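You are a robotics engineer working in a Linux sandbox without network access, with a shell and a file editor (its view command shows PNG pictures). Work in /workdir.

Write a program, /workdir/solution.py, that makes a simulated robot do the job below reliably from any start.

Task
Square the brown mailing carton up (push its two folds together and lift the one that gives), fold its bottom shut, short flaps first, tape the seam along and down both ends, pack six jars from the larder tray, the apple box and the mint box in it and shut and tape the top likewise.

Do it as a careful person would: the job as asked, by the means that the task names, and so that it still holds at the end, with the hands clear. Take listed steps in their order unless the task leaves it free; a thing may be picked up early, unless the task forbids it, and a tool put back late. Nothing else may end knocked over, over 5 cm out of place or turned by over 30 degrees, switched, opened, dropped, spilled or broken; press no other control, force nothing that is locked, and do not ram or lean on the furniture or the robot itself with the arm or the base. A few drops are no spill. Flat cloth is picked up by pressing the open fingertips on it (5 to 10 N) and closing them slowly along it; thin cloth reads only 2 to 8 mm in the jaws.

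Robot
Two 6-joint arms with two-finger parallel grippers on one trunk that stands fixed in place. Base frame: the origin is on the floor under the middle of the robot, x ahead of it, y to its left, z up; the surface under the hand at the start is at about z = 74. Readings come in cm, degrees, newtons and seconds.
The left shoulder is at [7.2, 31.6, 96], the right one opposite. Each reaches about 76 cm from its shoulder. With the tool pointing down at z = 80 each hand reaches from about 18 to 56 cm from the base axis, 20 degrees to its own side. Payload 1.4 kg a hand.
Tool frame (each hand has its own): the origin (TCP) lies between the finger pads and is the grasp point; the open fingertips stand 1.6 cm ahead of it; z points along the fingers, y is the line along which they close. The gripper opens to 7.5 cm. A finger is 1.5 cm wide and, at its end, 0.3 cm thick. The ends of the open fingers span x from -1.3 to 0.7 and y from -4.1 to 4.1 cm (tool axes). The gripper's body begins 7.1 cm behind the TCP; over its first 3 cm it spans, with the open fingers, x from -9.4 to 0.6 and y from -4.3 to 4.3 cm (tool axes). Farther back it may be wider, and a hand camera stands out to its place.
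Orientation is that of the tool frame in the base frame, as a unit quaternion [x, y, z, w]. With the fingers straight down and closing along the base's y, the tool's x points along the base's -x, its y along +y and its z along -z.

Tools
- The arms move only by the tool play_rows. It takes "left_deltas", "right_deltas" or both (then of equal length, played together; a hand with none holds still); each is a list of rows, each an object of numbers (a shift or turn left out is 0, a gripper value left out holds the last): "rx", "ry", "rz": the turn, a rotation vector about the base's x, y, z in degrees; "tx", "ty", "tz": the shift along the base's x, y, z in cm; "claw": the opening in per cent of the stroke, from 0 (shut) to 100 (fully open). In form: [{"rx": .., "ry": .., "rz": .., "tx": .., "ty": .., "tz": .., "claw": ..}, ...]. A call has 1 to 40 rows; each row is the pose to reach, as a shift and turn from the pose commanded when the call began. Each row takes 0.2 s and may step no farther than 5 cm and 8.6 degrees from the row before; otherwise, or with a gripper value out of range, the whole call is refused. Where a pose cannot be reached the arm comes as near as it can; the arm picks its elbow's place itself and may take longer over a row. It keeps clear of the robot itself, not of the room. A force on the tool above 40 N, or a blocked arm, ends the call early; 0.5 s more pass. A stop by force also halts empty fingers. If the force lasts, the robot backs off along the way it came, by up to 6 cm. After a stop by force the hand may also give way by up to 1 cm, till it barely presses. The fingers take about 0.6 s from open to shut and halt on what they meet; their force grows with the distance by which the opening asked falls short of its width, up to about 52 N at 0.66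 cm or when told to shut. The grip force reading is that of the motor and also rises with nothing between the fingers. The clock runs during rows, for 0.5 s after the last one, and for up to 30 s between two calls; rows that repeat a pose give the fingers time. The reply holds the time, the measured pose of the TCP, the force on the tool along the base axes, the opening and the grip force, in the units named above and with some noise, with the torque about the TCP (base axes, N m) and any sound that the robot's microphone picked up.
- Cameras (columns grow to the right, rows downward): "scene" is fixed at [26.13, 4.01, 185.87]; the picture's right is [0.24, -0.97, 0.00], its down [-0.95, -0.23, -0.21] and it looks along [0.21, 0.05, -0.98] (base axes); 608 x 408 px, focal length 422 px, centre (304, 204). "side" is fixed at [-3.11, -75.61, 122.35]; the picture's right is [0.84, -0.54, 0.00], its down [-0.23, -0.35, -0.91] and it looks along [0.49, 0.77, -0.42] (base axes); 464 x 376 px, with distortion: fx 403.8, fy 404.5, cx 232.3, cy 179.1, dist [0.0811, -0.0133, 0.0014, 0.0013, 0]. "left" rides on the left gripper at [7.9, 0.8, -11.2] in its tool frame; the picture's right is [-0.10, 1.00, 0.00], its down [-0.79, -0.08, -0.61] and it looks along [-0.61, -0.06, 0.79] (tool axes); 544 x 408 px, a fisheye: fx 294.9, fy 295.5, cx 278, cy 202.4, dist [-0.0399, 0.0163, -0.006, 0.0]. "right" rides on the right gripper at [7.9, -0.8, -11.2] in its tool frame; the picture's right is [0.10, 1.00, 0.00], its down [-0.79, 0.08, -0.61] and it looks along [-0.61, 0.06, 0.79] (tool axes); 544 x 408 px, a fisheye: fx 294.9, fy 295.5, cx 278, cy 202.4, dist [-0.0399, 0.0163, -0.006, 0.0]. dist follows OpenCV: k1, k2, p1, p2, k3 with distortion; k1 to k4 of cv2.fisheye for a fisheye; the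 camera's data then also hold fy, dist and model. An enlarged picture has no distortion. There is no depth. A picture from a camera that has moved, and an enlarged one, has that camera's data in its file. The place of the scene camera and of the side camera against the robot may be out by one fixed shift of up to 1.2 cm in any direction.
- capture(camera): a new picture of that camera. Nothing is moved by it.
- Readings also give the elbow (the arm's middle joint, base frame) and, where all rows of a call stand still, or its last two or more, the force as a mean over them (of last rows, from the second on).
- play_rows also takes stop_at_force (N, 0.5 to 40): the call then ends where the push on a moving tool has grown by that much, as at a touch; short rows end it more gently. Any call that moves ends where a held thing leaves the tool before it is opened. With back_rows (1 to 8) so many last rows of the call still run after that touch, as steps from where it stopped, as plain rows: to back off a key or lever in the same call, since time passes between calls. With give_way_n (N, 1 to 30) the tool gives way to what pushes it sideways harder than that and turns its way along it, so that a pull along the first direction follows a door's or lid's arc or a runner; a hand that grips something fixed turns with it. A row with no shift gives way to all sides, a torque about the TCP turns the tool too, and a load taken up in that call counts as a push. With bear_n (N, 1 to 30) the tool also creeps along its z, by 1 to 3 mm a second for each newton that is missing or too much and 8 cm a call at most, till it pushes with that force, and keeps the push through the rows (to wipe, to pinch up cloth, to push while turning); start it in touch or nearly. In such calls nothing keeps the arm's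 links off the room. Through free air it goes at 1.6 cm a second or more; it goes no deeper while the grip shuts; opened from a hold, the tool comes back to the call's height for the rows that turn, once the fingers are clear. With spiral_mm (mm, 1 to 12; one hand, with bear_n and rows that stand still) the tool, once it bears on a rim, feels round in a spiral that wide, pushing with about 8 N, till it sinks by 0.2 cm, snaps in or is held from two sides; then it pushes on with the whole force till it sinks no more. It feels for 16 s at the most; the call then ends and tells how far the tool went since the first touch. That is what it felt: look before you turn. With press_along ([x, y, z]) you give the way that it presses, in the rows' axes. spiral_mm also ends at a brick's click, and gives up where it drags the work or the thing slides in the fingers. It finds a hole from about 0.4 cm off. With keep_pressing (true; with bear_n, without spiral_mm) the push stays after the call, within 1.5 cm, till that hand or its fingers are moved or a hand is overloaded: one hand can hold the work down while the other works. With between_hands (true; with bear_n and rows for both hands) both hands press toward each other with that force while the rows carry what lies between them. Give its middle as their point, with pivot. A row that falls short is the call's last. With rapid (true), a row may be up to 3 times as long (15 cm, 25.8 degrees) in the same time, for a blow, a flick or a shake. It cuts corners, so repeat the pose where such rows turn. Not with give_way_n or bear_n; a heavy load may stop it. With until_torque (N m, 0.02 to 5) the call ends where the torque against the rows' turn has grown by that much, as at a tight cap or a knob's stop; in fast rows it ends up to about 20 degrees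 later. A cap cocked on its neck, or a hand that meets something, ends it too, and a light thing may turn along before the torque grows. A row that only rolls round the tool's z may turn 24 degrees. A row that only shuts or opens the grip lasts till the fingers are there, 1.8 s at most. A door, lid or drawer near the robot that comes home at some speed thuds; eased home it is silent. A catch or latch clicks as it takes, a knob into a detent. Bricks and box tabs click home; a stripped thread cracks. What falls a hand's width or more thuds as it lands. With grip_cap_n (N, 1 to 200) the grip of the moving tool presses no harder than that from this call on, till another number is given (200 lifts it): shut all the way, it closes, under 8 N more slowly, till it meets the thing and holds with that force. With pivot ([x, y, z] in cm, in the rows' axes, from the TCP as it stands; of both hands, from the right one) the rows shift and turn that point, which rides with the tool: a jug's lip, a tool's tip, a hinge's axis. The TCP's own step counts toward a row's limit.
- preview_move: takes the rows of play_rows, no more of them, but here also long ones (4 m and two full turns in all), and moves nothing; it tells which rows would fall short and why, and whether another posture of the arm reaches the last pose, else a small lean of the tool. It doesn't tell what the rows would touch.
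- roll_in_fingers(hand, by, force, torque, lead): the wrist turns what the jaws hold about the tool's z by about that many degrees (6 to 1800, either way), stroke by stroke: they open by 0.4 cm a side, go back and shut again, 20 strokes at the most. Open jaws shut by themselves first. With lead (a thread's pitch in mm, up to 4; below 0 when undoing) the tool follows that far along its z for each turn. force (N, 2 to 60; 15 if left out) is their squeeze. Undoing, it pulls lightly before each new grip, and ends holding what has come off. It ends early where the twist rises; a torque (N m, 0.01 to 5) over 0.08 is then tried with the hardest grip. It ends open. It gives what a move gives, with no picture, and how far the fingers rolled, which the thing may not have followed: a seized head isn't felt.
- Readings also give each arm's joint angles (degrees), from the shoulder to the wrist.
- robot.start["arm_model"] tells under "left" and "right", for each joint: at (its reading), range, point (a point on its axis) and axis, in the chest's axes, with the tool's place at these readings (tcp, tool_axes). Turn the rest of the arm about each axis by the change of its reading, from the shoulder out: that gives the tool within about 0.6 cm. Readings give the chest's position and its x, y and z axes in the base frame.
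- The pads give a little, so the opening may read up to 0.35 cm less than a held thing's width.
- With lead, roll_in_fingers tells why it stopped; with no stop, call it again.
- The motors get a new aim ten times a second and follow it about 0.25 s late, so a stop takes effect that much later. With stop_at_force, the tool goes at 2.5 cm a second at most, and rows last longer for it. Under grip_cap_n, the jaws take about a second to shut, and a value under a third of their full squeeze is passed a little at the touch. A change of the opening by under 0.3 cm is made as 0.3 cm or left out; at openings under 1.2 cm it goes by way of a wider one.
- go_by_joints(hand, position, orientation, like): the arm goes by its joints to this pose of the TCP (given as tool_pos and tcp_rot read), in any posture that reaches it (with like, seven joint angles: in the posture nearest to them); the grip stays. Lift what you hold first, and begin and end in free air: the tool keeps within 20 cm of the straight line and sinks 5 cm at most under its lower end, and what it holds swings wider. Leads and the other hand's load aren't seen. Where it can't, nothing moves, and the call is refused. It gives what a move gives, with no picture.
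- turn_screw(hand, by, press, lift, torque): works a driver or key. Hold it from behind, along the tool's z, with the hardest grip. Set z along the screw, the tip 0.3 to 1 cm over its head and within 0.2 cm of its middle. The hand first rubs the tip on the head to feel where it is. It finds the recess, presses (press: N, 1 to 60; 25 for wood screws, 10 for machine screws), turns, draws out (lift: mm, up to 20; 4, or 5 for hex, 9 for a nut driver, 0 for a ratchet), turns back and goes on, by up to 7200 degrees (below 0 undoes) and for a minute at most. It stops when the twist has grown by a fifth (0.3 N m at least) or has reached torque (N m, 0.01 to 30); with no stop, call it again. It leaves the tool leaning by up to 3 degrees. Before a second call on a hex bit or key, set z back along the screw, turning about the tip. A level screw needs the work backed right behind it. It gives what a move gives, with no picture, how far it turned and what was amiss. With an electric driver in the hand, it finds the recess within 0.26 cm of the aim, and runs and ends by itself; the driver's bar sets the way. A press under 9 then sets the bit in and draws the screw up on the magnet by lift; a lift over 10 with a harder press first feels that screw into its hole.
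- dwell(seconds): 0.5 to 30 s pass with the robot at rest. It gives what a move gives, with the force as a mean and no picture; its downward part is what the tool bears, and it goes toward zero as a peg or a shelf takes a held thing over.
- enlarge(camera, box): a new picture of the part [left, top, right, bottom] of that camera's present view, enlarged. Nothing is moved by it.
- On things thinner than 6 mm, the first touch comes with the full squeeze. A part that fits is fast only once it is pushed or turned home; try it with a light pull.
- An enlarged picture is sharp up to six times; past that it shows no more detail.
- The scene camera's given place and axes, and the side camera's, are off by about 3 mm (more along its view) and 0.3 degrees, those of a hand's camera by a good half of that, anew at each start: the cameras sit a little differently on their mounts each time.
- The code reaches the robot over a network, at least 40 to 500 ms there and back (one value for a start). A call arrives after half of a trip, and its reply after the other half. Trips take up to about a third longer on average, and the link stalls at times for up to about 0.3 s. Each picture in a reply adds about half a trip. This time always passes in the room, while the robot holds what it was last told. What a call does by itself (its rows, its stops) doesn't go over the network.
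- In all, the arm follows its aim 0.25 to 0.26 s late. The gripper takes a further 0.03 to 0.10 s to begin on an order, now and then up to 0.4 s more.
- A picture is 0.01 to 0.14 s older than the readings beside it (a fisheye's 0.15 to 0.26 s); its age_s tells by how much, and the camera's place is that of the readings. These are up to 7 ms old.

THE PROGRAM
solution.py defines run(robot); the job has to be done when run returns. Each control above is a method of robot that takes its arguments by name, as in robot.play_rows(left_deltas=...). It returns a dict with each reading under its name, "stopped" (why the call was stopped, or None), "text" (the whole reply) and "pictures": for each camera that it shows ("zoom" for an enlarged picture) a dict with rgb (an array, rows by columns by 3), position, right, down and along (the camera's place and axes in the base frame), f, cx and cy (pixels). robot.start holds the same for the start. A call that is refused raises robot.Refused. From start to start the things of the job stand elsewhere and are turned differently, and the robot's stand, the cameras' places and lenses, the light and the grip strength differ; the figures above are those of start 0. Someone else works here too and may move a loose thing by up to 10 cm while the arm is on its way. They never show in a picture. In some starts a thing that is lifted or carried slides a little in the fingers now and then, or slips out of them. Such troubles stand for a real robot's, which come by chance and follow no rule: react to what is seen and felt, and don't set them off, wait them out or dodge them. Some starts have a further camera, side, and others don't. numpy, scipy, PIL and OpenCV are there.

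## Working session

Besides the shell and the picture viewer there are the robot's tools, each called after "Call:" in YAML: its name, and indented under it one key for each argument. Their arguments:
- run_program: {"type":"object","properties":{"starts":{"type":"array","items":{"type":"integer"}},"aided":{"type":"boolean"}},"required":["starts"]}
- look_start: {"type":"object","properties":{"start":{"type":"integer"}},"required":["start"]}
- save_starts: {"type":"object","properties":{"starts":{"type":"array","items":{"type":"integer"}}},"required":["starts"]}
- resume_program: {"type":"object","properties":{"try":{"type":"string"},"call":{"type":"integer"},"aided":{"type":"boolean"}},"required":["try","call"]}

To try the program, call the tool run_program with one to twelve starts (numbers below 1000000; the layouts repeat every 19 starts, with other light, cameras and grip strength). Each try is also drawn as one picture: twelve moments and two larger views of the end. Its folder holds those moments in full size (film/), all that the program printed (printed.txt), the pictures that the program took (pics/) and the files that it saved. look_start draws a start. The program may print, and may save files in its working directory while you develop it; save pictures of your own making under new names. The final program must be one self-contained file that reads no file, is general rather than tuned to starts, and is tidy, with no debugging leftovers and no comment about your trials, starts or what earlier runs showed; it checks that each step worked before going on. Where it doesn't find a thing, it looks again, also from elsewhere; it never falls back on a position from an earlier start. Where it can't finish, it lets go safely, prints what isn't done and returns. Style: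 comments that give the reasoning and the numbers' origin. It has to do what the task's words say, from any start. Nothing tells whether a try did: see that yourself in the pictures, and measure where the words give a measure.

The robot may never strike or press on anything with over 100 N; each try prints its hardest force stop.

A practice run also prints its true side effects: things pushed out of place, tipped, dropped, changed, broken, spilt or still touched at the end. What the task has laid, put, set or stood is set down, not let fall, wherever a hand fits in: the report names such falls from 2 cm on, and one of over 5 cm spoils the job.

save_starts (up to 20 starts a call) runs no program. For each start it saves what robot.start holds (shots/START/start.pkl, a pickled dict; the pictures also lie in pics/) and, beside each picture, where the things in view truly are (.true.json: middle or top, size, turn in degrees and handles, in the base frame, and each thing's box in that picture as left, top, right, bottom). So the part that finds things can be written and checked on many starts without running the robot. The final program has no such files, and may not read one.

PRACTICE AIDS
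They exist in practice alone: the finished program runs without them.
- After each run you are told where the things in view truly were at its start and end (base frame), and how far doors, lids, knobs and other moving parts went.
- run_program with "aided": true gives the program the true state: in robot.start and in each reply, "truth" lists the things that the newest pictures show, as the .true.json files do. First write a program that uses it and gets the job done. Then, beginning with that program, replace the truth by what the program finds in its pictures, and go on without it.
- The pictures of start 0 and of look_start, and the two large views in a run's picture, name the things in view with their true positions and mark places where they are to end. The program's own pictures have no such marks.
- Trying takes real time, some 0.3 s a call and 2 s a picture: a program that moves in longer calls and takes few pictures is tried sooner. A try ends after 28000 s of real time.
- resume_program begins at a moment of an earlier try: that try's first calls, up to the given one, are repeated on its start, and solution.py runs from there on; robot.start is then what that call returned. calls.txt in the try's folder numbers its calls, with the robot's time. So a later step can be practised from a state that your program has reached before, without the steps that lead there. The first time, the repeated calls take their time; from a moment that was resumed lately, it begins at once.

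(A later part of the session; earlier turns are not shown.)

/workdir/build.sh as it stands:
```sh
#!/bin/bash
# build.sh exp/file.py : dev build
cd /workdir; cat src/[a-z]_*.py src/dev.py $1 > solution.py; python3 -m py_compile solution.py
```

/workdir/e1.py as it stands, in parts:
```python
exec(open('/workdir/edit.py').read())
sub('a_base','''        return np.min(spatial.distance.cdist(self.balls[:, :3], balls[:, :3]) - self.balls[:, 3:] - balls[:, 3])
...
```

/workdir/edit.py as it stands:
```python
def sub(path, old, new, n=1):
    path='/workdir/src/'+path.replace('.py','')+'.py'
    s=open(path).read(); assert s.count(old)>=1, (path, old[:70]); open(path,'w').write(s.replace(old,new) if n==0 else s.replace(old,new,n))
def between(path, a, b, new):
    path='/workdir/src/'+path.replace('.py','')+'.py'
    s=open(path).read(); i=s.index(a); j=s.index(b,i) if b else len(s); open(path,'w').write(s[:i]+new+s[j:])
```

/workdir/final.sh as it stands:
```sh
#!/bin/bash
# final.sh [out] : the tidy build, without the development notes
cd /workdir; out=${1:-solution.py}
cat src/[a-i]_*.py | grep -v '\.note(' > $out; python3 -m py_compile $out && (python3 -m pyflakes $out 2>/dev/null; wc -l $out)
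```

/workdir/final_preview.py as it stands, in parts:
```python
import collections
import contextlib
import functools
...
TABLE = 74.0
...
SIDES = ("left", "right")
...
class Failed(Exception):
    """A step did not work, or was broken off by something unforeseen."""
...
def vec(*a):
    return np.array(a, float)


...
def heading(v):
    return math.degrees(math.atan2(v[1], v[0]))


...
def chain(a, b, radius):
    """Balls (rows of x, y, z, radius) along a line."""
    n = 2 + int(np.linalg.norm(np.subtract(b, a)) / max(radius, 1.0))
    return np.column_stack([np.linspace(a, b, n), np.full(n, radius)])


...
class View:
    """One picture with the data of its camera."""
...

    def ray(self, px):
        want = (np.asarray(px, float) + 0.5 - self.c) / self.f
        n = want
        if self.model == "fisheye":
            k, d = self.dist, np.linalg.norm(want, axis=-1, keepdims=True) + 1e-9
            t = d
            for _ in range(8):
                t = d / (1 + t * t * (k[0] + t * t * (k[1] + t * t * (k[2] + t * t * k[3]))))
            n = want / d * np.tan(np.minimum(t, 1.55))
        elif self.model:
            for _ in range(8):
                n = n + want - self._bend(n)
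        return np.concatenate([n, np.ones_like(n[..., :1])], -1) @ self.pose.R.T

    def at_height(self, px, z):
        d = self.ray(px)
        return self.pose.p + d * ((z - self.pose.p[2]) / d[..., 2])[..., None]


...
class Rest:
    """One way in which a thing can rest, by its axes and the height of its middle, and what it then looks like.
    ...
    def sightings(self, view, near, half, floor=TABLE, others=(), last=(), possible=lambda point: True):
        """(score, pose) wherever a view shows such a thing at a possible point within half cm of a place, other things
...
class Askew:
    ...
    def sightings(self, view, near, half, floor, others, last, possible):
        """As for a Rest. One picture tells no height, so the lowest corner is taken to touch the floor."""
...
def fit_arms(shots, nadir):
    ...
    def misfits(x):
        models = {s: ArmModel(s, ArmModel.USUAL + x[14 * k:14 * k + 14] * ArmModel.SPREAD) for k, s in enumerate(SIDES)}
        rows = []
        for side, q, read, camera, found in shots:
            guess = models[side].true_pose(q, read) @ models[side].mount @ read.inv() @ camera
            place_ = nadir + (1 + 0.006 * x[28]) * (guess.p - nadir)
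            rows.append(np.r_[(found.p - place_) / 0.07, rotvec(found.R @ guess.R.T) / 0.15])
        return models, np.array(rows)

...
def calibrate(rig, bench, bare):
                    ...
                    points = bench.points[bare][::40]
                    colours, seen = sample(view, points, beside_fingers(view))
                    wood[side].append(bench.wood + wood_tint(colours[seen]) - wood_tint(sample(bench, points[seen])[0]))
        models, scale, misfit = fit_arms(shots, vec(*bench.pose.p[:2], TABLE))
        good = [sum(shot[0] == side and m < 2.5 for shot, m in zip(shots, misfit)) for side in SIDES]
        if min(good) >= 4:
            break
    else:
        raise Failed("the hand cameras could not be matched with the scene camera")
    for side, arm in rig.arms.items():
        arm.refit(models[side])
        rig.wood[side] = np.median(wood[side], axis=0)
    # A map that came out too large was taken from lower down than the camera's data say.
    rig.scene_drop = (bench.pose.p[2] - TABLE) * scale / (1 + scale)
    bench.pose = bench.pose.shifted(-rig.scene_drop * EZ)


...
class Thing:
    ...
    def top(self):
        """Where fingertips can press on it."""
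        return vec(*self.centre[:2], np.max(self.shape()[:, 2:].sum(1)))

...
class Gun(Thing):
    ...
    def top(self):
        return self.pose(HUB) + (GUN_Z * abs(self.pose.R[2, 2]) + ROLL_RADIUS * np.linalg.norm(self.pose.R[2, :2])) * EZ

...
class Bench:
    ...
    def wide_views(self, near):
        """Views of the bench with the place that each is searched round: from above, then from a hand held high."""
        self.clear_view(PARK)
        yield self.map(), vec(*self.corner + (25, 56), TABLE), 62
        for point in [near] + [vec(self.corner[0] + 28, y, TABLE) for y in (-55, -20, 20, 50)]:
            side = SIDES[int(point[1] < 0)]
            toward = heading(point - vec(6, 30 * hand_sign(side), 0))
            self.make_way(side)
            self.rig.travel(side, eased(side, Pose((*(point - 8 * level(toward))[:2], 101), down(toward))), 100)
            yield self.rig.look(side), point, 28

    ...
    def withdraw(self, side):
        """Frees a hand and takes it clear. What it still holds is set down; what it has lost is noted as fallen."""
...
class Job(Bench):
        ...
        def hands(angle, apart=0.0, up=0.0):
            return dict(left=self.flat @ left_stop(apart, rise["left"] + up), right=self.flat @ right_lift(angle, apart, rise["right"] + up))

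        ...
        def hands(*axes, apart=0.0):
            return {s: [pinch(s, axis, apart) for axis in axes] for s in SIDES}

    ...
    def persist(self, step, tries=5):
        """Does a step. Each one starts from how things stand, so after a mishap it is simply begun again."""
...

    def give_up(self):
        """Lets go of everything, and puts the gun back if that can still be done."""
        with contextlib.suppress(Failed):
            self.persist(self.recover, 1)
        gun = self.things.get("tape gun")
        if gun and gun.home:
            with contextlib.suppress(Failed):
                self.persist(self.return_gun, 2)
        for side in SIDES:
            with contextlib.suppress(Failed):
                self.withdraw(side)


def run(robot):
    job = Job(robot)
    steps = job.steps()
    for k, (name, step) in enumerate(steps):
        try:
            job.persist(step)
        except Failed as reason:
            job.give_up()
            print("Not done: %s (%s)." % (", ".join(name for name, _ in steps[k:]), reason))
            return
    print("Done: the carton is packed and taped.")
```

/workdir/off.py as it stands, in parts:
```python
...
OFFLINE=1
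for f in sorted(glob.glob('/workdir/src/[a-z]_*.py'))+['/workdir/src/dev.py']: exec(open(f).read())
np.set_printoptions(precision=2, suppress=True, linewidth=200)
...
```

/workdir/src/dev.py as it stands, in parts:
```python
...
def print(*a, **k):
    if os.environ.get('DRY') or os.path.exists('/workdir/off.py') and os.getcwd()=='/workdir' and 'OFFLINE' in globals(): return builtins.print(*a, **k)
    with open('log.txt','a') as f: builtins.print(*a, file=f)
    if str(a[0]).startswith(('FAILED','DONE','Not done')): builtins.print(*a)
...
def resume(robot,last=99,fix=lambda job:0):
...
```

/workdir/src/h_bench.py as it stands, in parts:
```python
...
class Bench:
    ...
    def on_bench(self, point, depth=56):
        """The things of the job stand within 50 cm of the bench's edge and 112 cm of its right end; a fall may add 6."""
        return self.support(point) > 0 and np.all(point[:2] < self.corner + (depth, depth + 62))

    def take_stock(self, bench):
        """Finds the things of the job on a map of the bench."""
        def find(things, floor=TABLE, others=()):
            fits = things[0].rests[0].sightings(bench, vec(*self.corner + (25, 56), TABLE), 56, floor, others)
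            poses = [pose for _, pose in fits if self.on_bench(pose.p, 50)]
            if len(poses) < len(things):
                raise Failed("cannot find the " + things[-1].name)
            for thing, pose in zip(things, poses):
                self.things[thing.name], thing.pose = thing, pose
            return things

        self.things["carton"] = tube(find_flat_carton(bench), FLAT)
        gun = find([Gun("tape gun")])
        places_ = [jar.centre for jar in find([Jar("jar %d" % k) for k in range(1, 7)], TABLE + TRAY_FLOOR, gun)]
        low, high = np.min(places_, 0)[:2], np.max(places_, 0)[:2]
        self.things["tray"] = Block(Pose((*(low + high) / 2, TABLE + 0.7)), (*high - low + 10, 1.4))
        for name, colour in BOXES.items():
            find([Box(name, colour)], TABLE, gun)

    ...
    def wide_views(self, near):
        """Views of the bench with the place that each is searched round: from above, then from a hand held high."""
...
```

```bash
cd /workdir && python3 - <<'EOF'
exec(open('/workdir/edit.py').read())
s=open('src/a_base.py').read(); i=s.index('\n    def ray(self, px):'); cut=s[i:]
open('src/a_base.py','w').write(s[:i])
import textwrap
open('src/dev.py','a').write('\n'+textwrap.dedent(cut).replace('def ray','def _ray').replace('def at_height','def _at_height')+'\nView.ray,View.at_height=_ray,_at_height\n')
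sub('a_base','import collections\n','''"""Squares a flat carton up, folds and tapes its bottom, packs it, and folds and tapes its top.

Lengths are in cm, angles in degrees and forces in N. Sizes of the things were measured in pictures; their places are
found anew at each start. Both arms are first calibrated against the scene camera, whose frame all poses are then in.
Every step looks at what it has done, and is begun again from how things then stand if that is not what it should be.
"""
import collections
''')
between('i_job','    def give_up(self):',None,'''    def give_up(self):
        """Lets go of everything, and puts the gun back if that can still be done."""
        with contextlib.suppress(Exception):
            self.persist(self.recover, 1)
        gun = self.things.get("tape gun")
        if gun and gun.home:
            with contextlib.suppress(Exception):
                self.persist(self.return_gun, 2)
        for side in SIDES:
            with contextlib.suppress(Exception):
                self.withdraw(side)


def run(robot):
    job = Job(robot)
    steps = job.steps()
    for k, (name, step) in enumerate(steps):
        try:
            job.persist(step)
        except Exception as reason:     # whatever it was, the hands have to come clear
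            job.give_up()
            print("Not done: %s (%s)." % (", ".join(name for name, _ in steps[k:]), reason))
            return
    print("Done: the carton is packed and taped.")
''')
EOF
tail -25 src/dev.py; tail -8 src/a_base.py; ./final.sh final_preview.py; python3 unused.py final_preview.py; ls shots/113/pics
```

```text
    except Exception as e:
        if DRY: raise
        import traceback; print(traceback.format_exc()); print('FAILED crash',repr(e))



def _ray(self, px):
    want = (np.asarray(px, float) + 0.5 - self.c) / self.f
    n = want
    if self.model == "fisheye":
        k, d = self.dist, np.linalg.norm(want, axis=-1, keepdims=True) + 1e-9
        t = d
        for _ in range(8):
            t = d / (1 + t * t * (k[0] + t * t * (k[1] + t * t * (k[2] + t * t * k[3]))))
        n = want / d * np.tan(np.minimum(t, 1.55))
    elif self.model:
        for _ in range(8):
            n = n + want - self._bend(n)
    return np.concatenate([n, np.ones_like(n[..., :1])], -1) @ self.pose.R.T

def _at_height(self, px, z):
    d = self.ray(px)
    return self.pose.p + d * ((z - self.pose.p[2]) / d[..., 2])[..., None]

View.ray,View.at_height=_ray,_at_height
                                   k[2] * (r2 + 2 * y * y) + 2 * k[3] * x * y], -1)
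            return n * (1 + r2 * (k[0] + r2 * (k[1] + r2 * k[4]))) + skew
        return n

    def pixel(self, pts):
        """Pixel (column, row; whole numbers at pixel middles) of base-frame points."""
        c = (np.asarray(pts, float) - self.pose.p) @ self.pose.R
        return self._bend(c[..., :2] / np.maximum(c[..., 2:], 1e-3)) * self.f + self.c - 0.5
2763 final_preview.py
unused top run
unused local jaws 1164 {'grip'}
undefined []
longest 142 22
000_left.json
000_left.png
000_left.true.json
000_right.json
000_right.png
000_right.true.json
000_scene.json
000_scene.png
000_scene.true.json
000_side.json
000_side.png
000_side.true.json
```

View /workdir/shots/113/pics/000_scene.png

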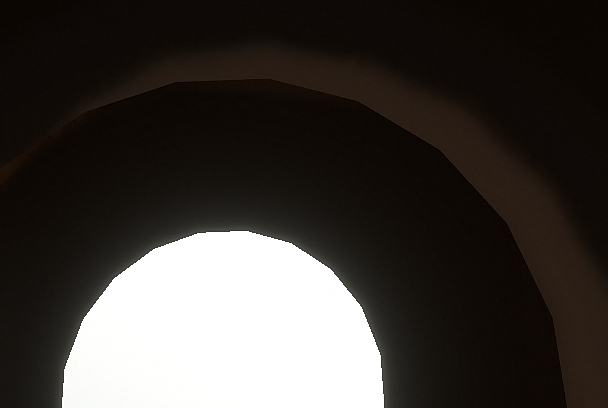

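```bash
cd /workdir && ./final.sh && grep -c "note\|truth" solution.py; grep -n "note\|truth\|open(" solution.py
```

```text
2763 solution.py
1
2105:        """Frees a hand and takes it clear. What it still holds is set down; what it has lost is noted as fallen."""
```

Call:
run_program:
  starts: [113]

```text
start 113: the program ran to its end; ended at 42 s after 32 calls; force stops 0; side effects: none; picture: runs/091_start113/film.png
truly, at the start (base frame, cm): brown mailing carton middle [39.3, 6.5, 74.2], turned -72.0 degrees; jar middle [36.6, 27.3, 77.7], turned -90.0 degrees; brown mailing carton inside top [35.3, 5.2, 81.8], turned -72.0 degrees; jar middle [36.6, 35.7, 77.7], turned -99.0 degrees; jar middle [52.4, 35.7, 77.7], turned -90.0 degrees; jar middle [44.5, 35.7, 77.7], turned -81.0 degrees; jar middle [44.5, 27.3, 77.7], turned -99.0 degrees; jar middle [52.4, 27.3, 77.7], turned -81.0 degrees; apple box middle [37.7, -44.4, 77.6], turned -100.0 degrees; mint box middle [50.7, -44.4, 77.6], turned -99.0 degrees; brown mailing carton back bottom flap middle [35.7, -10.5, 75.1], turned to 0.0 degrees (shut 90.0, open 0.0); larder tray middle [44.5, 31.5, 74.7], turned -90.0 degrees; brown mailing carton front bottom flap middle [31.1, 3.8, 74.2], turned to 0.0 degrees (shut 90.0, open 0.0); brown mailing carton right bottom flap middle [37.2, -13.7, 74.4], turned to -0.0 degrees (shut 90.0, open 0.0); brown mailing carton left bottom flap middle [30.4, 7.2, 74.8], turned to 0.0 degrees (shut 90.0, open 0.0); brown mailing carton back wall middle [43.9, -7.8, 75.1], turned to 178.0 degrees (shut 90.0, open 0.0)
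truly, at the end (base frame, cm): jar middle [36.6, 27.3, 77.7], turned -90.0 degrees; brown mailing carton inside top [35.3, 5.2, 81.8], turned -72.0 degrees; jar middle [36.6, 35.7, 77.7], turned -99.0 degrees; jar middle [52.4, 35.7, 77.7], turned -90.0 degrees; jar middle [44.5, 35.7, 77.7], turned -81.0 degrees; jar middle [44.5, 27.3, 77.7], turned -99.0 degrees; jar middle [52.4, 27.3, 77.7], turned -81.0 degrees; apple box middle [37.7, -44.4, 77.6], turned -100.0 degrees; mint box middle [50.7, -44.4, 77.6], turned -99.0 degrees; larder tray middle [44.5, 31.5, 74.7], turned -90.0 degrees; red tape gun middle [46.9, -25.9, 76.9], turned 18.0 degrees; brown mailing carton right bottom flap middle [37.2, -13.7, 74.4], turned to -0.0 degrees (shut 90.0, open 0.0); brown mailing carton back bottom flap middle [35.7, -10.5, 75.1], turned to 0.0 degrees (shut 90.0, open 0.0); brown mailing carton left wall middle [38.2, 9.8, 74.8], turned to 2.0 degrees (shut 90.0, open 0.0); brown mailing carton left bottom flap middle [30.4, 7.2, 74.8], turned to 0.0 degrees (shut 90.0, open 0.0); brown mailing carton left top flap middle [46.0, 12.3, 74.8], turned to 0.0 degrees (shut 90.0, open 0.0)
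truly, parts that move: brown mailing carton back bottom flap turns from 90 (shut) to 0 (open) degrees: 0 at the start, 0 to 0 on the way, 0 at the end; brown mailing carton front bottom flap turns from 90 (shut) to 0 (open) degrees: 0 at the start, 0 to 0 on the way, 0 at the end; brown mailing carton right bottom flap turns from 90 (shut) to 0 (open) degrees: -0 at the start, -0 to -0 on the way, -0 at the end; brown mailing carton left bottom flap turns from 90 (shut) to 0 (open) degrees: 0 at the start, 0 to 0 on the way, 0 at the end; brown mailing carton back wall turns from 90 (shut) to 0 (open) degrees: 178 at the start, 178 to 178 on the way, 178 at the end; brown mailing carton left top flap turns from 90 (shut) to 0 (open) degrees: 0 at the start, 0 to 0 on the way, 0 at the end; brown mailing carton left wall turns from 90 (shut) to 0 (open) degrees: 2 at the start, 2 to 2 on the way, 2 at the end; brown mailing carton right wall turns from 90 (shut) to 0 (open) degrees: 2 at the start, 2 to 2 on the way, 2 at the end
Not done: look the bench over, find room to work in, move the tape gun aside, square the carton up, stand it bottom up, fold the bottom shut, tape the bottom, turn the carton over, pack jar 1, pack jar 2, pack jar 3, pack jar 4, pack jar 5, pack jar 6, pack the apple box, pack the mint box, fold the top shut, tape the top, put the tape gun back (axis 1 is out of bounds for array of dimension 1).
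```

```bash
cd /workdir && python3 - <<'EOF'
exec(open('/workdir/edit.py').read())
sub('d_calib','return models, np.array(rows)','return models, np.reshape(rows, (-1, 6))')
sub('d_calib','raise Failed("the hand cameras could not be matched with the scene camera")','raise Failed("the scene camera does not show the bench as the hand cameras see it")')
between('h_bench','        """Finds the things of the job on a map of the bench."""','            for thing, pose in zip(things, poses):','''        """Finds the things of the job on a map of the bench, and what that doesn't show from the hands."""
        def find(things, floor=TABLE, others=()):
            poses, middle = [], vec(*self.corner + (25, 56), TABLE)
            for view, near, half in itertools.chain([(bench, middle, 56)], self.wide_views(middle)):
                for _, pose in things[0].rests[0].sightings(view, near, half, floor, others):
                    if self.on_bench(pose.p, 50) and all(np.linalg.norm(pose.p - p.p) > 3 for p in poses):
                        poses.append(pose)
                if len(poses) >= len(things):
                    break
            else:
                raise Failed("cannot find the " + things[-1].name)
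''')
EOF
sed -n 55,82p src/h_bench.py
cat > exp/x.py <<'EOF'
_sg=Rest.sightings
def _blind(self,view,*a,**k):
    r=_sg(self,view,*a,**k)
    if isinstance(view,BenchMap):
        print('map',[(round(float(s),2),p.p[:2].round(1).tolist(),round(heading(p.R[:,0]))) for s,p in r]); return []
    print('hand',[(round(float(s),2),p.p[:2].round(1).tolist(),round(heading(p.R[:,0]))) for s,p in r]); return r
Rest.sightings=_blind
def run(robot):
    resume(robot,1)
EOF
./build.sh exp/x.py
```

```text
        def find(things, floor=TABLE, others=()):
            poses, middle = [], vec(*self.corner + (25, 56), TABLE)
            for view, near, half in itertools.chain([(bench, middle, 56)], self.wide_views(middle)):
                for _, pose in things[0].rests[0].sightings(view, near, half, floor, others):
                    if self.on_bench(pose.p, 50) and all(np.linalg.norm(pose.p - p.p) > 3 for p in poses):
                        poses.append(pose)
                if len(poses) >= len(things):
                    break
            else:
                raise Failed("cannot find the " + things[-1].name)
            for thing, pose in zip(things, poses):
                self.things[thing.name], thing.pose = thing, pose
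            return things

        self.things["carton"] = tube(find_flat_carton(bench), FLAT)
        gun = find([Gun("tape gun")])
        places_ = [jar.centre for jar in find([Jar("jar %d" % k) for k in range(1, 7)], TABLE + TRAY_FLOOR, gun)]
        low, high = np.min(places_, 0)[:2], np.max(places_, 0)[:2]
        self.things["tray"] = Block(Pose((*(low + high) / 2, TABLE + 0.7)), (*high - low + 10, 1.4))
        for name, colour in BOXES.items():
            find([Box(name, colour)], TABLE, gun)

    def over_carton(self, point):
        return not self.carton.lying and np.all(np.abs(self.carton.pose.inv()(point)[:2]) < (HALF_LONG, HALF_WIDE))

    def in_carton(self, point):
        return self.over_carton(point) and self.carton.height == ON_BOTTOM and self.carton.angles[FIRST] < 30
```

Call:
run_program:
  starts: [230,237,240]
  aided: true

```text
start 230: the program ran to its end; ended at 125 s after 101 calls; force stops 0; side effects: none; picture: runs/092_start230/film.png
truly, at the start (base frame, cm): brown mailing carton middle [42.4, 0.3, 74.2], turned -110.0 degrees; jar middle [57.4, 30.7, 77.7], turned -90.0 degrees; brown mailing carton inside top [38.4, 1.7, 81.8], turned -110.0 degrees; jar middle [57.4, 22.3, 77.7], turned -81.0 degrees; jar middle [49.5, 30.7, 77.7], turned -81.0 degrees; jar middle [49.5, 22.3, 77.7], turned -99.0 degrees; jar middle [41.6, 30.7, 77.7], turned -99.0 degrees; jar middle [41.6, 22.3, 77.7], turned -90.0 degrees; apple box middle [43.8, -51.8, 77.6], turned -102.0 degrees; mint box middle [56.1, -49.3, 77.6], turned -58.0 degrees; brown mailing carton back bottom flap middle [29.1, -10.8, 75.1], turned to 0.0 degrees (shut 90.0, open 0.0); brown mailing carton right bottom flap middle [28.2, -14.2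, 74.4], turned to -0.0 degrees (shut 90.0, open 0.0); brown mailing carton back wall middle [37.1, -13.8, 75.1], turned to 178.0 degrees (shut 90.0, open 0.0); brown mailing carton right wall middle [35.9, -17.1, 74.4], turned to 2.0 degrees (shut 90.0, open 0.0); brown mailing carton front bottom flap middle [34.3, 3.3, 74.2], turned to 0.0 degrees (shut 90.0, open 0.0); brown mailing carton left bottom flap middle [35.9, 6.4, 74.8], turned to 0.0 degrees (shut 90.0, open 0.0)
truly, at the end (base frame, cm): brown mailing carton middle [42.4, 0.3, 74.2], turned -110.0 degrees; jar middle [57.4, 30.7, 77.7], turned -90.0 degrees; brown mailing carton inside top [38.4, 1.7, 81.8], turned -110.0 degrees; jar middle [57.4, 22.3, 77.7], turned -81.0 degrees; jar middle [49.5, 30.7, 77.7], turned -81.0 degrees; jar middle [49.5, 22.3, 77.7], turned -99.0 degrees; jar middle [41.6, 30.7, 77.7], turned -99.0 degrees; jar middle [41.6, 22.3, 77.7], turned -90.0 degrees; apple box middle [43.8, -51.8, 77.6], turned -102.0 degrees; mint box middle [56.1, -49.3, 77.6], turned -58.0 degrees; red tape gun middle [53.1, -31.4, 76.9], turned 15.0 degrees; larder tray middle [49.5, 26.5, 74.7], turned -90.0 degrees; brown mailing carton right top flap middle [43.6, -19.9, 74.4], turned to -0.0 degrees (shut 90.0, open 0.0); brown mailing carton back top flap middle [45.2, -16.8, 75.1], turned to 0.0 degrees (shut 90.0, open 0.0); brown mailing carton right wall middle [35.9, -17.1, 74.4], turned to 2.0 degrees (shut 90.0, open 0.0); brown mailing carton left bottom flap middle [35.9, 6.4, 74.8], turned to 0.0 degrees (shut 90.0, open 0.0)
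truly, parts that move: brown mailing carton back bottom flap turns from 90 (shut) to 0 (open) degrees: 0 at the start, 0 to 0 on the way, 0 at the end; brown mailing carton right bottom flap turns from 90 (shut) to 0 (open) degrees: -0 at the start, -0 to -0 on the way, -0 at the end; brown mailing carton back wall turns from 90 (shut) to 0 (open) degrees: 178 at the start, 178 to 178 on the way, 178 at the end; brown mailing carton right wall turns from 90 (shut) to 0 (open) degrees: 2 at the start, 2 to 2 on the way, 2 at the end; brown mailing carton front bottom flap turns from 90 (shut) to 0 (open) degrees: 0 at the start, 0 to 0 on the way, 0 at the end; brown mailing carton left bottom flap turns from 90 (shut) to 0 (open) degrees: 0 at the start, 0 to 0 on the way, 0 at the end; brown mailing carton right top flap turns from 90 (shut) to 0 (open) degrees: -0 at the start, -0 to -0 on the way, -0 at the end; brown mailing carton back top flap turns from 90 (shut) to 0 (open) degrees: 0 at the start, 0 to 0 on the way, 0 at the end
DONE up to 1

start 237: the program ran to its end; ended at 441 s after 372 calls; force stops 0; side effects: none; picture: runs/092_start237/film.png
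truly, at the start (base frame, cm): brown mailing carton middle [52.1, 8.1, 74.2], turned -113.0 degrees; jar middle [59.5, 35.7, 77.7], turned -81.0 degrees; brown mailing carton inside top [48.2, 9.7, 81.8], turned -113.0 degrees; jar middle [67.4, 27.3, 77.7], turned -81.0 degrees; jar middle [67.4, 35.7, 77.7], turned -90.0 degrees; jar middle [51.6, 27.3, 77.7], turned -90.0 degrees; jar middle [51.6, 35.7, 77.7], turned -99.0 degrees; jar middle [59.5, 27.3, 77.7], turned -99.0 degrees; apple box middle [52.4, -44.8, 77.6], turned -84.0 degrees; mint box middle [67.8, -44.9, 77.6], turned -117.0 degrees; brown mailing carton back bottom flap middle [38.3, -2.4, 75.1], turned to 0.0 degrees (shut 90.0, open 0.0); brown mailing carton right bottom flap middle [37.3, -5.8, 74.4], turned to -0.0 degrees (shut 90.0, open 0.0); brown mailing carton back wall middle [46.3, -5.8, 75.1], turned to 178.0 degrees (shut 90.0, open 0.0); brown mailing carton front bottom flap middle [44.1, 11.4, 74.2], turned to 0.0 degrees (shut 90.0, open 0.0); brown mailing carton left bottom flap middle [45.8, 14.5, 74.8], turned to 0.0 degrees (shut 90.0, open 0.0); brown mailing carton back top flap middle [54.2, -9.1, 75.1], turned to 0.0 degrees (shut 90.0, open 0.0)
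truly, at the end (base frame, cm): brown mailing carton middle [52.1, 8.1, 74.2], turned -113.0 degrees; jar middle [59.5, 35.7, 77.7], turned -81.0 degrees; brown mailing carton inside top [48.2, 9.7, 81.8], turned -113.0 degrees; jar middle [67.4, 27.3, 77.7], turned -81.0 degrees; jar middle [67.4, 35.7, 77.7], turned -90.0 degrees; jar middle [51.6, 27.3, 77.7], turned -90.0 degrees; jar middle [51.6, 35.7, 77.7], turned -99.0 degrees; jar middle [59.5, 27.3, 77.7], turned -99.0 degrees; apple box middle [52.4, -44.8, 77.6], turned -84.0 degrees; mint box middle [67.8, -44.9, 77.6], turned -117.0 degrees; brown mailing carton left bottom flap middle [45.8, 14.5, 74.8], turned to 0.0 degrees (shut 90.0, open 0.0); larder tray middle [59.5, 31.5, 74.7], turned -90.0 degrees; brown mailing carton front bottom flap middle [44.1, 11.4, 74.2], turned to 0.0 degrees (shut 90.0, open 0.0)
truly, parts that move: brown mailing carton back bottom flap turns from 90 (shut) to 0 (open) degrees: 0 at the start, 0 to 0 on the way, 0 at the end; brown mailing carton right bottom flap turns from 90 (shut) to 0 (open) degrees: -0 at the start, -0 to -0 on the way, -0 at the end; brown mailing carton back wall turns from 90 (shut) to 0 (open) degrees: 178 at the start, 178 to 178 on the way, 178 at the end; brown mailing carton front bottom flap turns from 90 (shut) to 0 (open) degrees: 0 at the start, 0 to 0 on the way, 0 at the end; brown mailing carton left bottom flap turns from 90 (shut) to 0 (open) degrees: 0 at the start, 0 to 0 on the way, 0 at the end; brown mailing carton back top flap turns from 90 (shut) to 0 (open) degrees: 0 at the start, 0 to 0 on the way, 0 at the end; brown mailing carton left wall turns from 90 (shut) to 0 (open) degrees: 2 at the start, 2 to 2 on the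 way, 2 at the end; brown mailing carton right top flap turns from 90 (shut) to 0 (open) degrees: -0 at the start, -0 to -0 on the way, -0 at the end
FAILED 0 look the bench over cannot find the jar 6

start 240: the program ran to its end; ended at 144 s after 92 calls; force stops 0; side effects: none; picture: runs/092_start240/film.png
truly, at the start (base frame, cm): brown mailing carton middle [39.3, 5.3, 74.2], turned -110.0 degrees; jar middle [52.4, 40.7, 77.7], turned -90.0 degrees; brown mailing carton inside top [35.3, 6.7, 81.9], turned -110.0 degrees; jar middle [44.5, 32.3, 77.7], turned -99.0 degrees; jar middle [44.5, 40.7, 77.7], turned -81.0 degrees; jar middle [52.4, 32.3, 77.7], turned -81.0 degrees; jar middle [36.6, 40.7, 77.7], turned -99.0 degrees; jar middle [36.6, 32.3, 77.7], turned -90.0 degrees; apple box middle [38.8, -41.8, 77.6], turned -91.0 degrees; mint box middle [50.1, -40.0, 77.6], turned -107.0 degrees; red tape gun middle [48.2, -21.0, 76.9], turned 3.0 degrees; brown mailing carton right wall middle [33.0, -12.2, 74.4], turned to 2.0 degrees (shut 90.0, open 0.0); larder tray middle [44.5, 36.5, 74.7], turned -90.0 degrees; brown mailing carton back top flap middle [42.3, -11.8, 75.1], turned to 0.4 degrees (shut 90.0, open 0.0); brown mailing carton right bottom flap middle [25.3, -9.4, 74.4], turned to -0.0 degrees (shut 90.0, open 0.0); brown mailing carton back wall middle [34.2, -8.9, 75.1], turned to 178.0 degrees (shut 90.0, open 0.0)
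truly, at the end (base frame, cm): jar middle [52.4, 40.7, 77.7], turned -90.0 degrees; brown mailing carton inside top [35.3, 6.7, 81.9], turned -110.0 degrees; jar middle [44.5, 32.3, 77.7], turned -99.0 degrees; jar middle [44.5, 40.7, 77.7], turned -81.0 degrees; jar middle [52.4, 32.3, 77.7], turned -81.0 degrees; jar middle [36.6, 40.7, 77.7], turned -99.0 degrees; jar middle [36.6, 32.3, 77.7], turned -90.0 degrees; apple box middle [38.8, -41.8, 77.6], turned -91.0 degrees; mint box middle [50.1, -40.0, 77.6], turned -107.0 degrees; larder tray middle [44.5, 36.5, 74.7], turned -90.0 degrees; red tape gun middle [48.2, -21.0, 76.9], turned 3.0 degrees; brown mailing carton left bottom flap middle [32.7, 11.3, 74.9], turned to 0.0 degrees (shut 90.0, open 0.0); brown mailing carton front bottom flap middle [31.1, 8.2, 74.2], turned to 0.0 degrees (shut 90.0, open 0.0); brown mailing carton left wall middle [40.4, 8.6, 74.9], turned to 2.0 degrees (shut 90.0, open 0.0)
truly, parts that move: brown mailing carton right wall turns from 90 (shut) to 0 (open) degrees: 2 at the start, 2 to 2 on the way, 2 at the end; brown mailing carton back top flap turns from 90 (shut) to 0 (open) degrees: 0.4 at the start, 0.4 to 0.4 on the way, 0.4 at the end; brown mailing carton right bottom flap turns from 90 (shut) to 0 (open) degrees: -0 at the start, -0 to -0 on the way, -0 at the end; brown mailing carton back wall turns from 90 (shut) to 0 (open) degrees: 178 at the start, 178 to 178 on the way, 178 at the end; brown mailing carton left bottom flap turns from 90 (shut) to 0 (open) degrees: 0 at the start, 0 to 0 on the way, 0 at the end; brown mailing carton left wall turns from 90 (shut) to 0 (open) degrees: 2 at the start, 2 to 2 on the way, 2 at the end; brown mailing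 carton left top flap turns from 90 (shut) to 0 (open) degrees: 0 at the start, 0 to 0 on the way, 0 at the end; brown mailing carton front top flap turns from 90 (shut) to 0 (open) degrees: 0 at the start, 0 to 0 on the way, 0 at the end
DONE up to 1
```

```bash
cd /workdir && for s in 230 237 240; do echo == $s; grep "^map\|^hand\|^corner" runs/092_start$s/log.txt | grep -v "hand \[\]" | head -16 | cut -c1-260; done
```

```text
== 230
map [(0.86, [51.4, -33.4], 16), (0.45, [62.7, -29.7], 155)]
map [(0.86, [51.4, -33.4], 16), (0.45, [58.3, -23.3], -131)]
hand [(0.66, [51.5, -33.7], 17)]
map [(0.77, [57.5, 22.2], 0), (0.76, [57.6, 30.6], 0), (0.74, [41.8, 30.6], 0), (0.7, [49.7, 30.6], 0), (0.68, [41.8, 22.2], 0), (0.65, [49.6, 22.1], 0)]
map [(0.77, [57.5, 22.2], 0), (0.76, [57.6, 30.6], 0), (0.74, [41.8, 30.6], 0), (0.7, [49.7, 30.5], 0), (0.69, [41.8, 22.2], 0), (0.64, [49.6, 22.1], 0)]
hand [(0.81, [57.4, 30.8], 0), (0.77, [49.4, 30.7], 0), (0.77, [57.4, 22.5], 0), (0.71, [49.5, 22.5], 0), (0.7, [41.6, 22.6], 0), (0.65, [41.6, 30.9], 0)]
map [(0.85, [43.8, -51.7], 78), (0.28, [55.5, -31.0], 66)]
map [(0.85, [43.8, -51.7], 78), (0.28, [55.5, -31.0], 66)]
hand [(0.74, [43.9, -51.6], 78)]
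map [(0.62, [56.1, -49.2], 122)]
map [(0.61, [56.1, -49.2], 122)]
hand [(0.67, [56.5, -49.3], 123)]
corner [ 23.65 -65.8 ] off [-0.03  0.3   0.  ] {'tape gun': ([51.5, -33.7], 17), 'jar 1': ([57.4, 30.8], 0), 'jar 2': ([49.4, 30.7], 0), 'jar 3': ([57.4, 22.5], 0), 'jar 4': ([49.5, 22.5], 0), 'jar 5': ([41.6, 22.6], 0), 'jar 6': ([41.6, 30.9], 0), 'apple box'
== 237
map [(0.68, [64.9, -31.3], -2), (0.48, [77.1, -27.2], 174)]
map [(0.67, [64.9, -31.3], -2), (0.47, [77.0, -27.0], 176)]
hand [(0.7, [65.4, -31.7], 1)]
map [(0.76, [52.4, 27.6], 0), (0.75, [60.3, 27.6], 0), (0.75, [68.2, 36.1], 0), (0.74, [68.3, 27.7], 0), (0.73, [52.4, 36.1], 0), (0.73, [60.3, 36.1], 0)]
map [(0.76, [52.4, 27.6], 0), (0.75, [68.2, 36.1], 0), (0.74, [60.3, 27.6], 0), (0.73, [52.4, 36.1], 0), (0.73, [68.3, 27.7], 0), (0.71, [60.3, 36.1], 0)]
hand [(0.8, [68.5, 36.1], 0), (0.79, [68.5, 27.7], 0), (0.77, [60.4, 27.6], 0), (0.73, [60.4, 36.0], 0)]
hand [(0.67, [67.8, 27.8], 0), (0.66, [59.7, 36.2], 0), (0.65, [67.8, 36.1], 0), (0.6, [59.8, 27.8], 0)]
map [(0.66, [64.8, -31.2], -2), (0.46, [77.2, -28.4], 161)]
map [(0.67, [64.8, -31.2], -2), (0.46, [77.2, -28.4], 161)]
hand [(0.7, [65.4, -31.6], 0)]
map [(0.76, [52.4, 27.6], 0), (0.74, [60.3, 27.6], 0), (0.73, [68.1, 36.1], 0), (0.72, [52.3, 36.1], 0), (0.71, [60.2, 36.1], 0), (0.7, [68.2, 27.7], 0)]
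map [(0.76, [52.4, 27.6], 0), (0.74, [60.3, 27.6], 0), (0.73, [68.1, 36.1], 0), (0.72, [68.2, 27.7], 0), (0.72, [52.3, 36.1], 0), (0.71, [60.2, 36.1], 0)]
hand [(0.77, [68.2, 36.1], 0), (0.75, [68.2, 27.7], 0), (0.74, [60.2, 27.7], 0), (0.73, [60.1, 36.0], 0)]
hand [(0.65, [68.4, 27.7], 0), (0.63, [68.4, 36.1], 0), (0.61, [60.1, 36.1], 0), (0.61, [60.3, 27.7], 0)]
map [(0.67, [64.9, -31.3], -2), (0.47, [76.9, -26.7], 178)]
map [(0.67, [64.9, -31.3], -2), (0.47, [77.0, -27.0], 176)]
== 240
map [(0.79, [45.9, -23.8], 4)]
map [(0.79, [45.9, -23.8], 4)]
hand [(0.44, [46.0, -23.7], 2)]
map [(0.76, [44.2, 39.4], 0), (0.74, [44.2, 31.0], 0), (0.73, [36.3, 31.1], 0), (0.72, [52.0, 31.1], 0), (0.7, [36.4, 39.6], 0), (0.7, [52.1, 39.5], 0)]
map [(0.76, [44.2, 39.4], 0), (0.74, [44.2, 31.0], 0), (0.74, [52.0, 31.1], 0), (0.71, [36.4, 31.1], 0), (0.69, [52.1, 39.5], 0), (0.68, [36.4, 39.6], 0)]
hand [(0.8, [52.2, 30.9], 0)]
hand [(0.83, [51.9, 39.5], 0), (0.8, [51.9, 31.1], 0), (0.76, [44.0, 31.0], 0), (0.73, [44.0, 39.4], 0), (0.71, [36.2, 39.5], 0), (0.69, [36.2, 31.1], 0)]
map [(0.59, [38.6, -42.9], 94)]
map [(0.6, [38.6, -42.9], 94)]
hand [(0.78, [38.5, -42.9], 90)]
map [(0.59, [50.0, -41.2], 74)]
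map [(0.59, [50.0, -41.2], 75), (0.31, [58.0, 66.4], -2)]
hand [(0.59, [50.0, -41.1], 72)]
corner [ 18.1 -54.7] off [-0.25 -0.94  0.  ] {'tape gun': ([46.0, -23.7], 2), 'jar 1': ([52.2, 30.9], 0), 'jar 2': ([51.9, 39.5], 0), 'jar 3': ([44.0, 31.0], 0), 'jar 4': ([44.0, 39.4], 0), 'jar 5': ([36.2, 39.5], 0), 'jar 6': ([36.2, 31.1], 0), 'apple box': (
```

```bash
cd /workdir && python3 - <<'EOF'
exec(open('/workdir/edit.py').read())
sub('h_bench','[vec(self.corner[0] + 28, y, TABLE) for y in (-55, -20, 20, 50)]','[vec(self.corner[0] + x, y, TABLE) for x in (28, 12) for y in (-55, -20, 20, 50)]')
EOF
./build.sh exp/x.py
```

```text
(no output)
```

Call:
run_program:
  starts: [237]
  aided: true

```text
start 237: the program ran to its end; ended at 177 s after 121 calls; force stops 0; side effects: none; picture: runs/093_start237/film.png
truly, at the start (base frame, cm): brown mailing carton middle [52.1, 8.1, 74.2], turned -113.0 degrees; jar middle [59.5, 35.7, 77.7], turned -81.0 degrees; brown mailing carton inside top [48.2, 9.7, 81.8], turned -113.0 degrees; jar middle [67.4, 27.3, 77.7], turned -81.0 degrees; jar middle [67.4, 35.7, 77.7], turned -90.0 degrees; jar middle [51.6, 27.3, 77.7], turned -90.0 degrees; jar middle [51.6, 35.7, 77.7], turned -99.0 degrees; jar middle [59.5, 27.3, 77.7], turned -99.0 degrees; apple box middle [52.4, -44.8, 77.6], turned -84.0 degrees; mint box middle [67.8, -44.9, 77.6], turned -117.0 degrees; brown mailing carton back bottom flap middle [38.3, -2.4, 75.1], turned to 0.0 degrees (shut 90.0, open 0.0); brown mailing carton right bottom flap middle [37.3, -5.8, 74.4], turned to -0.0 degrees (shut 90.0, open 0.0); brown mailing carton back wall middle [46.3, -5.8, 75.1], turned to 178.0 degrees (shut 90.0, open 0.0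); brown mailing carton front bottom flap middle [44.1, 11.4, 74.2], turned to 0.0 degrees (shut 90.0, open 0.0); brown mailing carton left bottom flap middle [45.8, 14.5, 74.8], turned to 0.0 degrees (shut 90.0, open 0.0); brown mailing carton back top flap middle [54.2, -9.1, 75.1], turned to 0.0 degrees (shut 90.0, open 0.0)
truly, at the end (base frame, cm): brown mailing carton middle [52.1, 8.1, 74.2], turned -113.0 degrees; jar middle [59.5, 35.7, 77.7], turned -81.0 degrees; brown mailing carton inside top [48.2, 9.7, 81.8], turned -113.0 degrees; jar middle [67.4, 27.3, 77.7], turned -81.0 degrees; jar middle [67.4, 35.7, 77.7], turned -90.0 degrees; jar middle [51.6, 27.3, 77.7], turned -90.0 degrees; jar middle [51.6, 35.7, 77.7], turned -99.0 degrees; jar middle [59.5, 27.3, 77.7], turned -99.0 degrees; apple box middle [52.4, -44.8, 77.6], turned -84.0 degrees; mint box middle [67.8, -44.9, 77.6], turned -117.0 degrees; red tape gun middle [65.9, -29.8, 76.9], turned -3.0 degrees; brown mailing carton left bottom flap middle [45.8, 14.5, 74.8], turned to 0.0 degrees (shut 90.0, open 0.0); larder tray middle [59.5, 31.5, 74.7], turned -90.0 degrees; brown mailing carton front bottom flap middle [44.1, 11.4, 74.2], turned to 0.0 degrees (shut 90.0, open 0.0)
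truly, parts that move: brown mailing carton back bottom flap turns from 90 (shut) to 0 (open) degrees: 0 at the start, 0 to 0 on the way, 0 at the end; brown mailing carton right bottom flap turns from 90 (shut) to 0 (open) degrees: -0 at the start, -0 to -0 on the way, -0 at the end; brown mailing carton back wall turns from 90 (shut) to 0 (open) degrees: 178 at the start, 178 to 178 on the way, 178 at the end; brown mailing carton front bottom flap turns from 90 (shut) to 0 (open) degrees: 0 at the start, 0 to 0 on the way, 0 at the end; brown mailing carton left bottom flap turns from 90 (shut) to 0 (open) degrees: 0 at the start, 0 to 0 on the way, 0 at the end; brown mailing carton back top flap turns from 90 (shut) to 0 (open) degrees: 0 at the start, 0 to 0 on the way, 0 at the end; brown mailing carton left wall turns from 90 (shut) to 0 (open) degrees: 2 at the start, 2 to 2 on the way, 2 at the end; brown mailing carton right top flap turns from 90 (shut) to 0 (open) degrees: -0 at the start, -0 to -0 on the way, -0 at the end
DONE up to 1
```

```bash
cd /workdir && grep "^corner" runs/093_start237/log.txt | cut -c1-420; ./final.sh && python3 unused.py solution.py && tail -16 solution.py && cp solution.py final_0910.py
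```

```text
corner [ 34.45 -60.85] off [1.36 0.34 0.  ] {'tape gun': ([65.5, -31.7], 0), 'jar 1': ([68.4, 36.1], 0), 'jar 2': ([68.4, 27.7], 0), 'jar 3': ([60.4, 27.6], 0), 'jar 4': ([60.3, 36.0], 0), 'jar 5': ([52.5, 36.0], 0), 'jar 6': ([52.5, 27.6], 0), 'apple box': ([53.6, -44.9], 97), 'mint box': ([69.4, -44.7], 63)}
2768 solution.py
unused top run
unused local jaws 1164 {'grip'}
undefined []
longest 142 22
        for side in SIDES:
                self.withdraw(side)


def run(robot):
    job = Job(robot)
    steps = job.steps()
    for k, (name, step) in enumerate(steps):
        try:
            job.persist(step)
        except Exception as reason:     # whatever it was, the hands have to come clear
            job.give_up()
            print("Not done: %s (%s)." % (", ".join(name for name, _ in steps[k:]), reason))
            return
    print("Done: the carton is packed and taped.")
```

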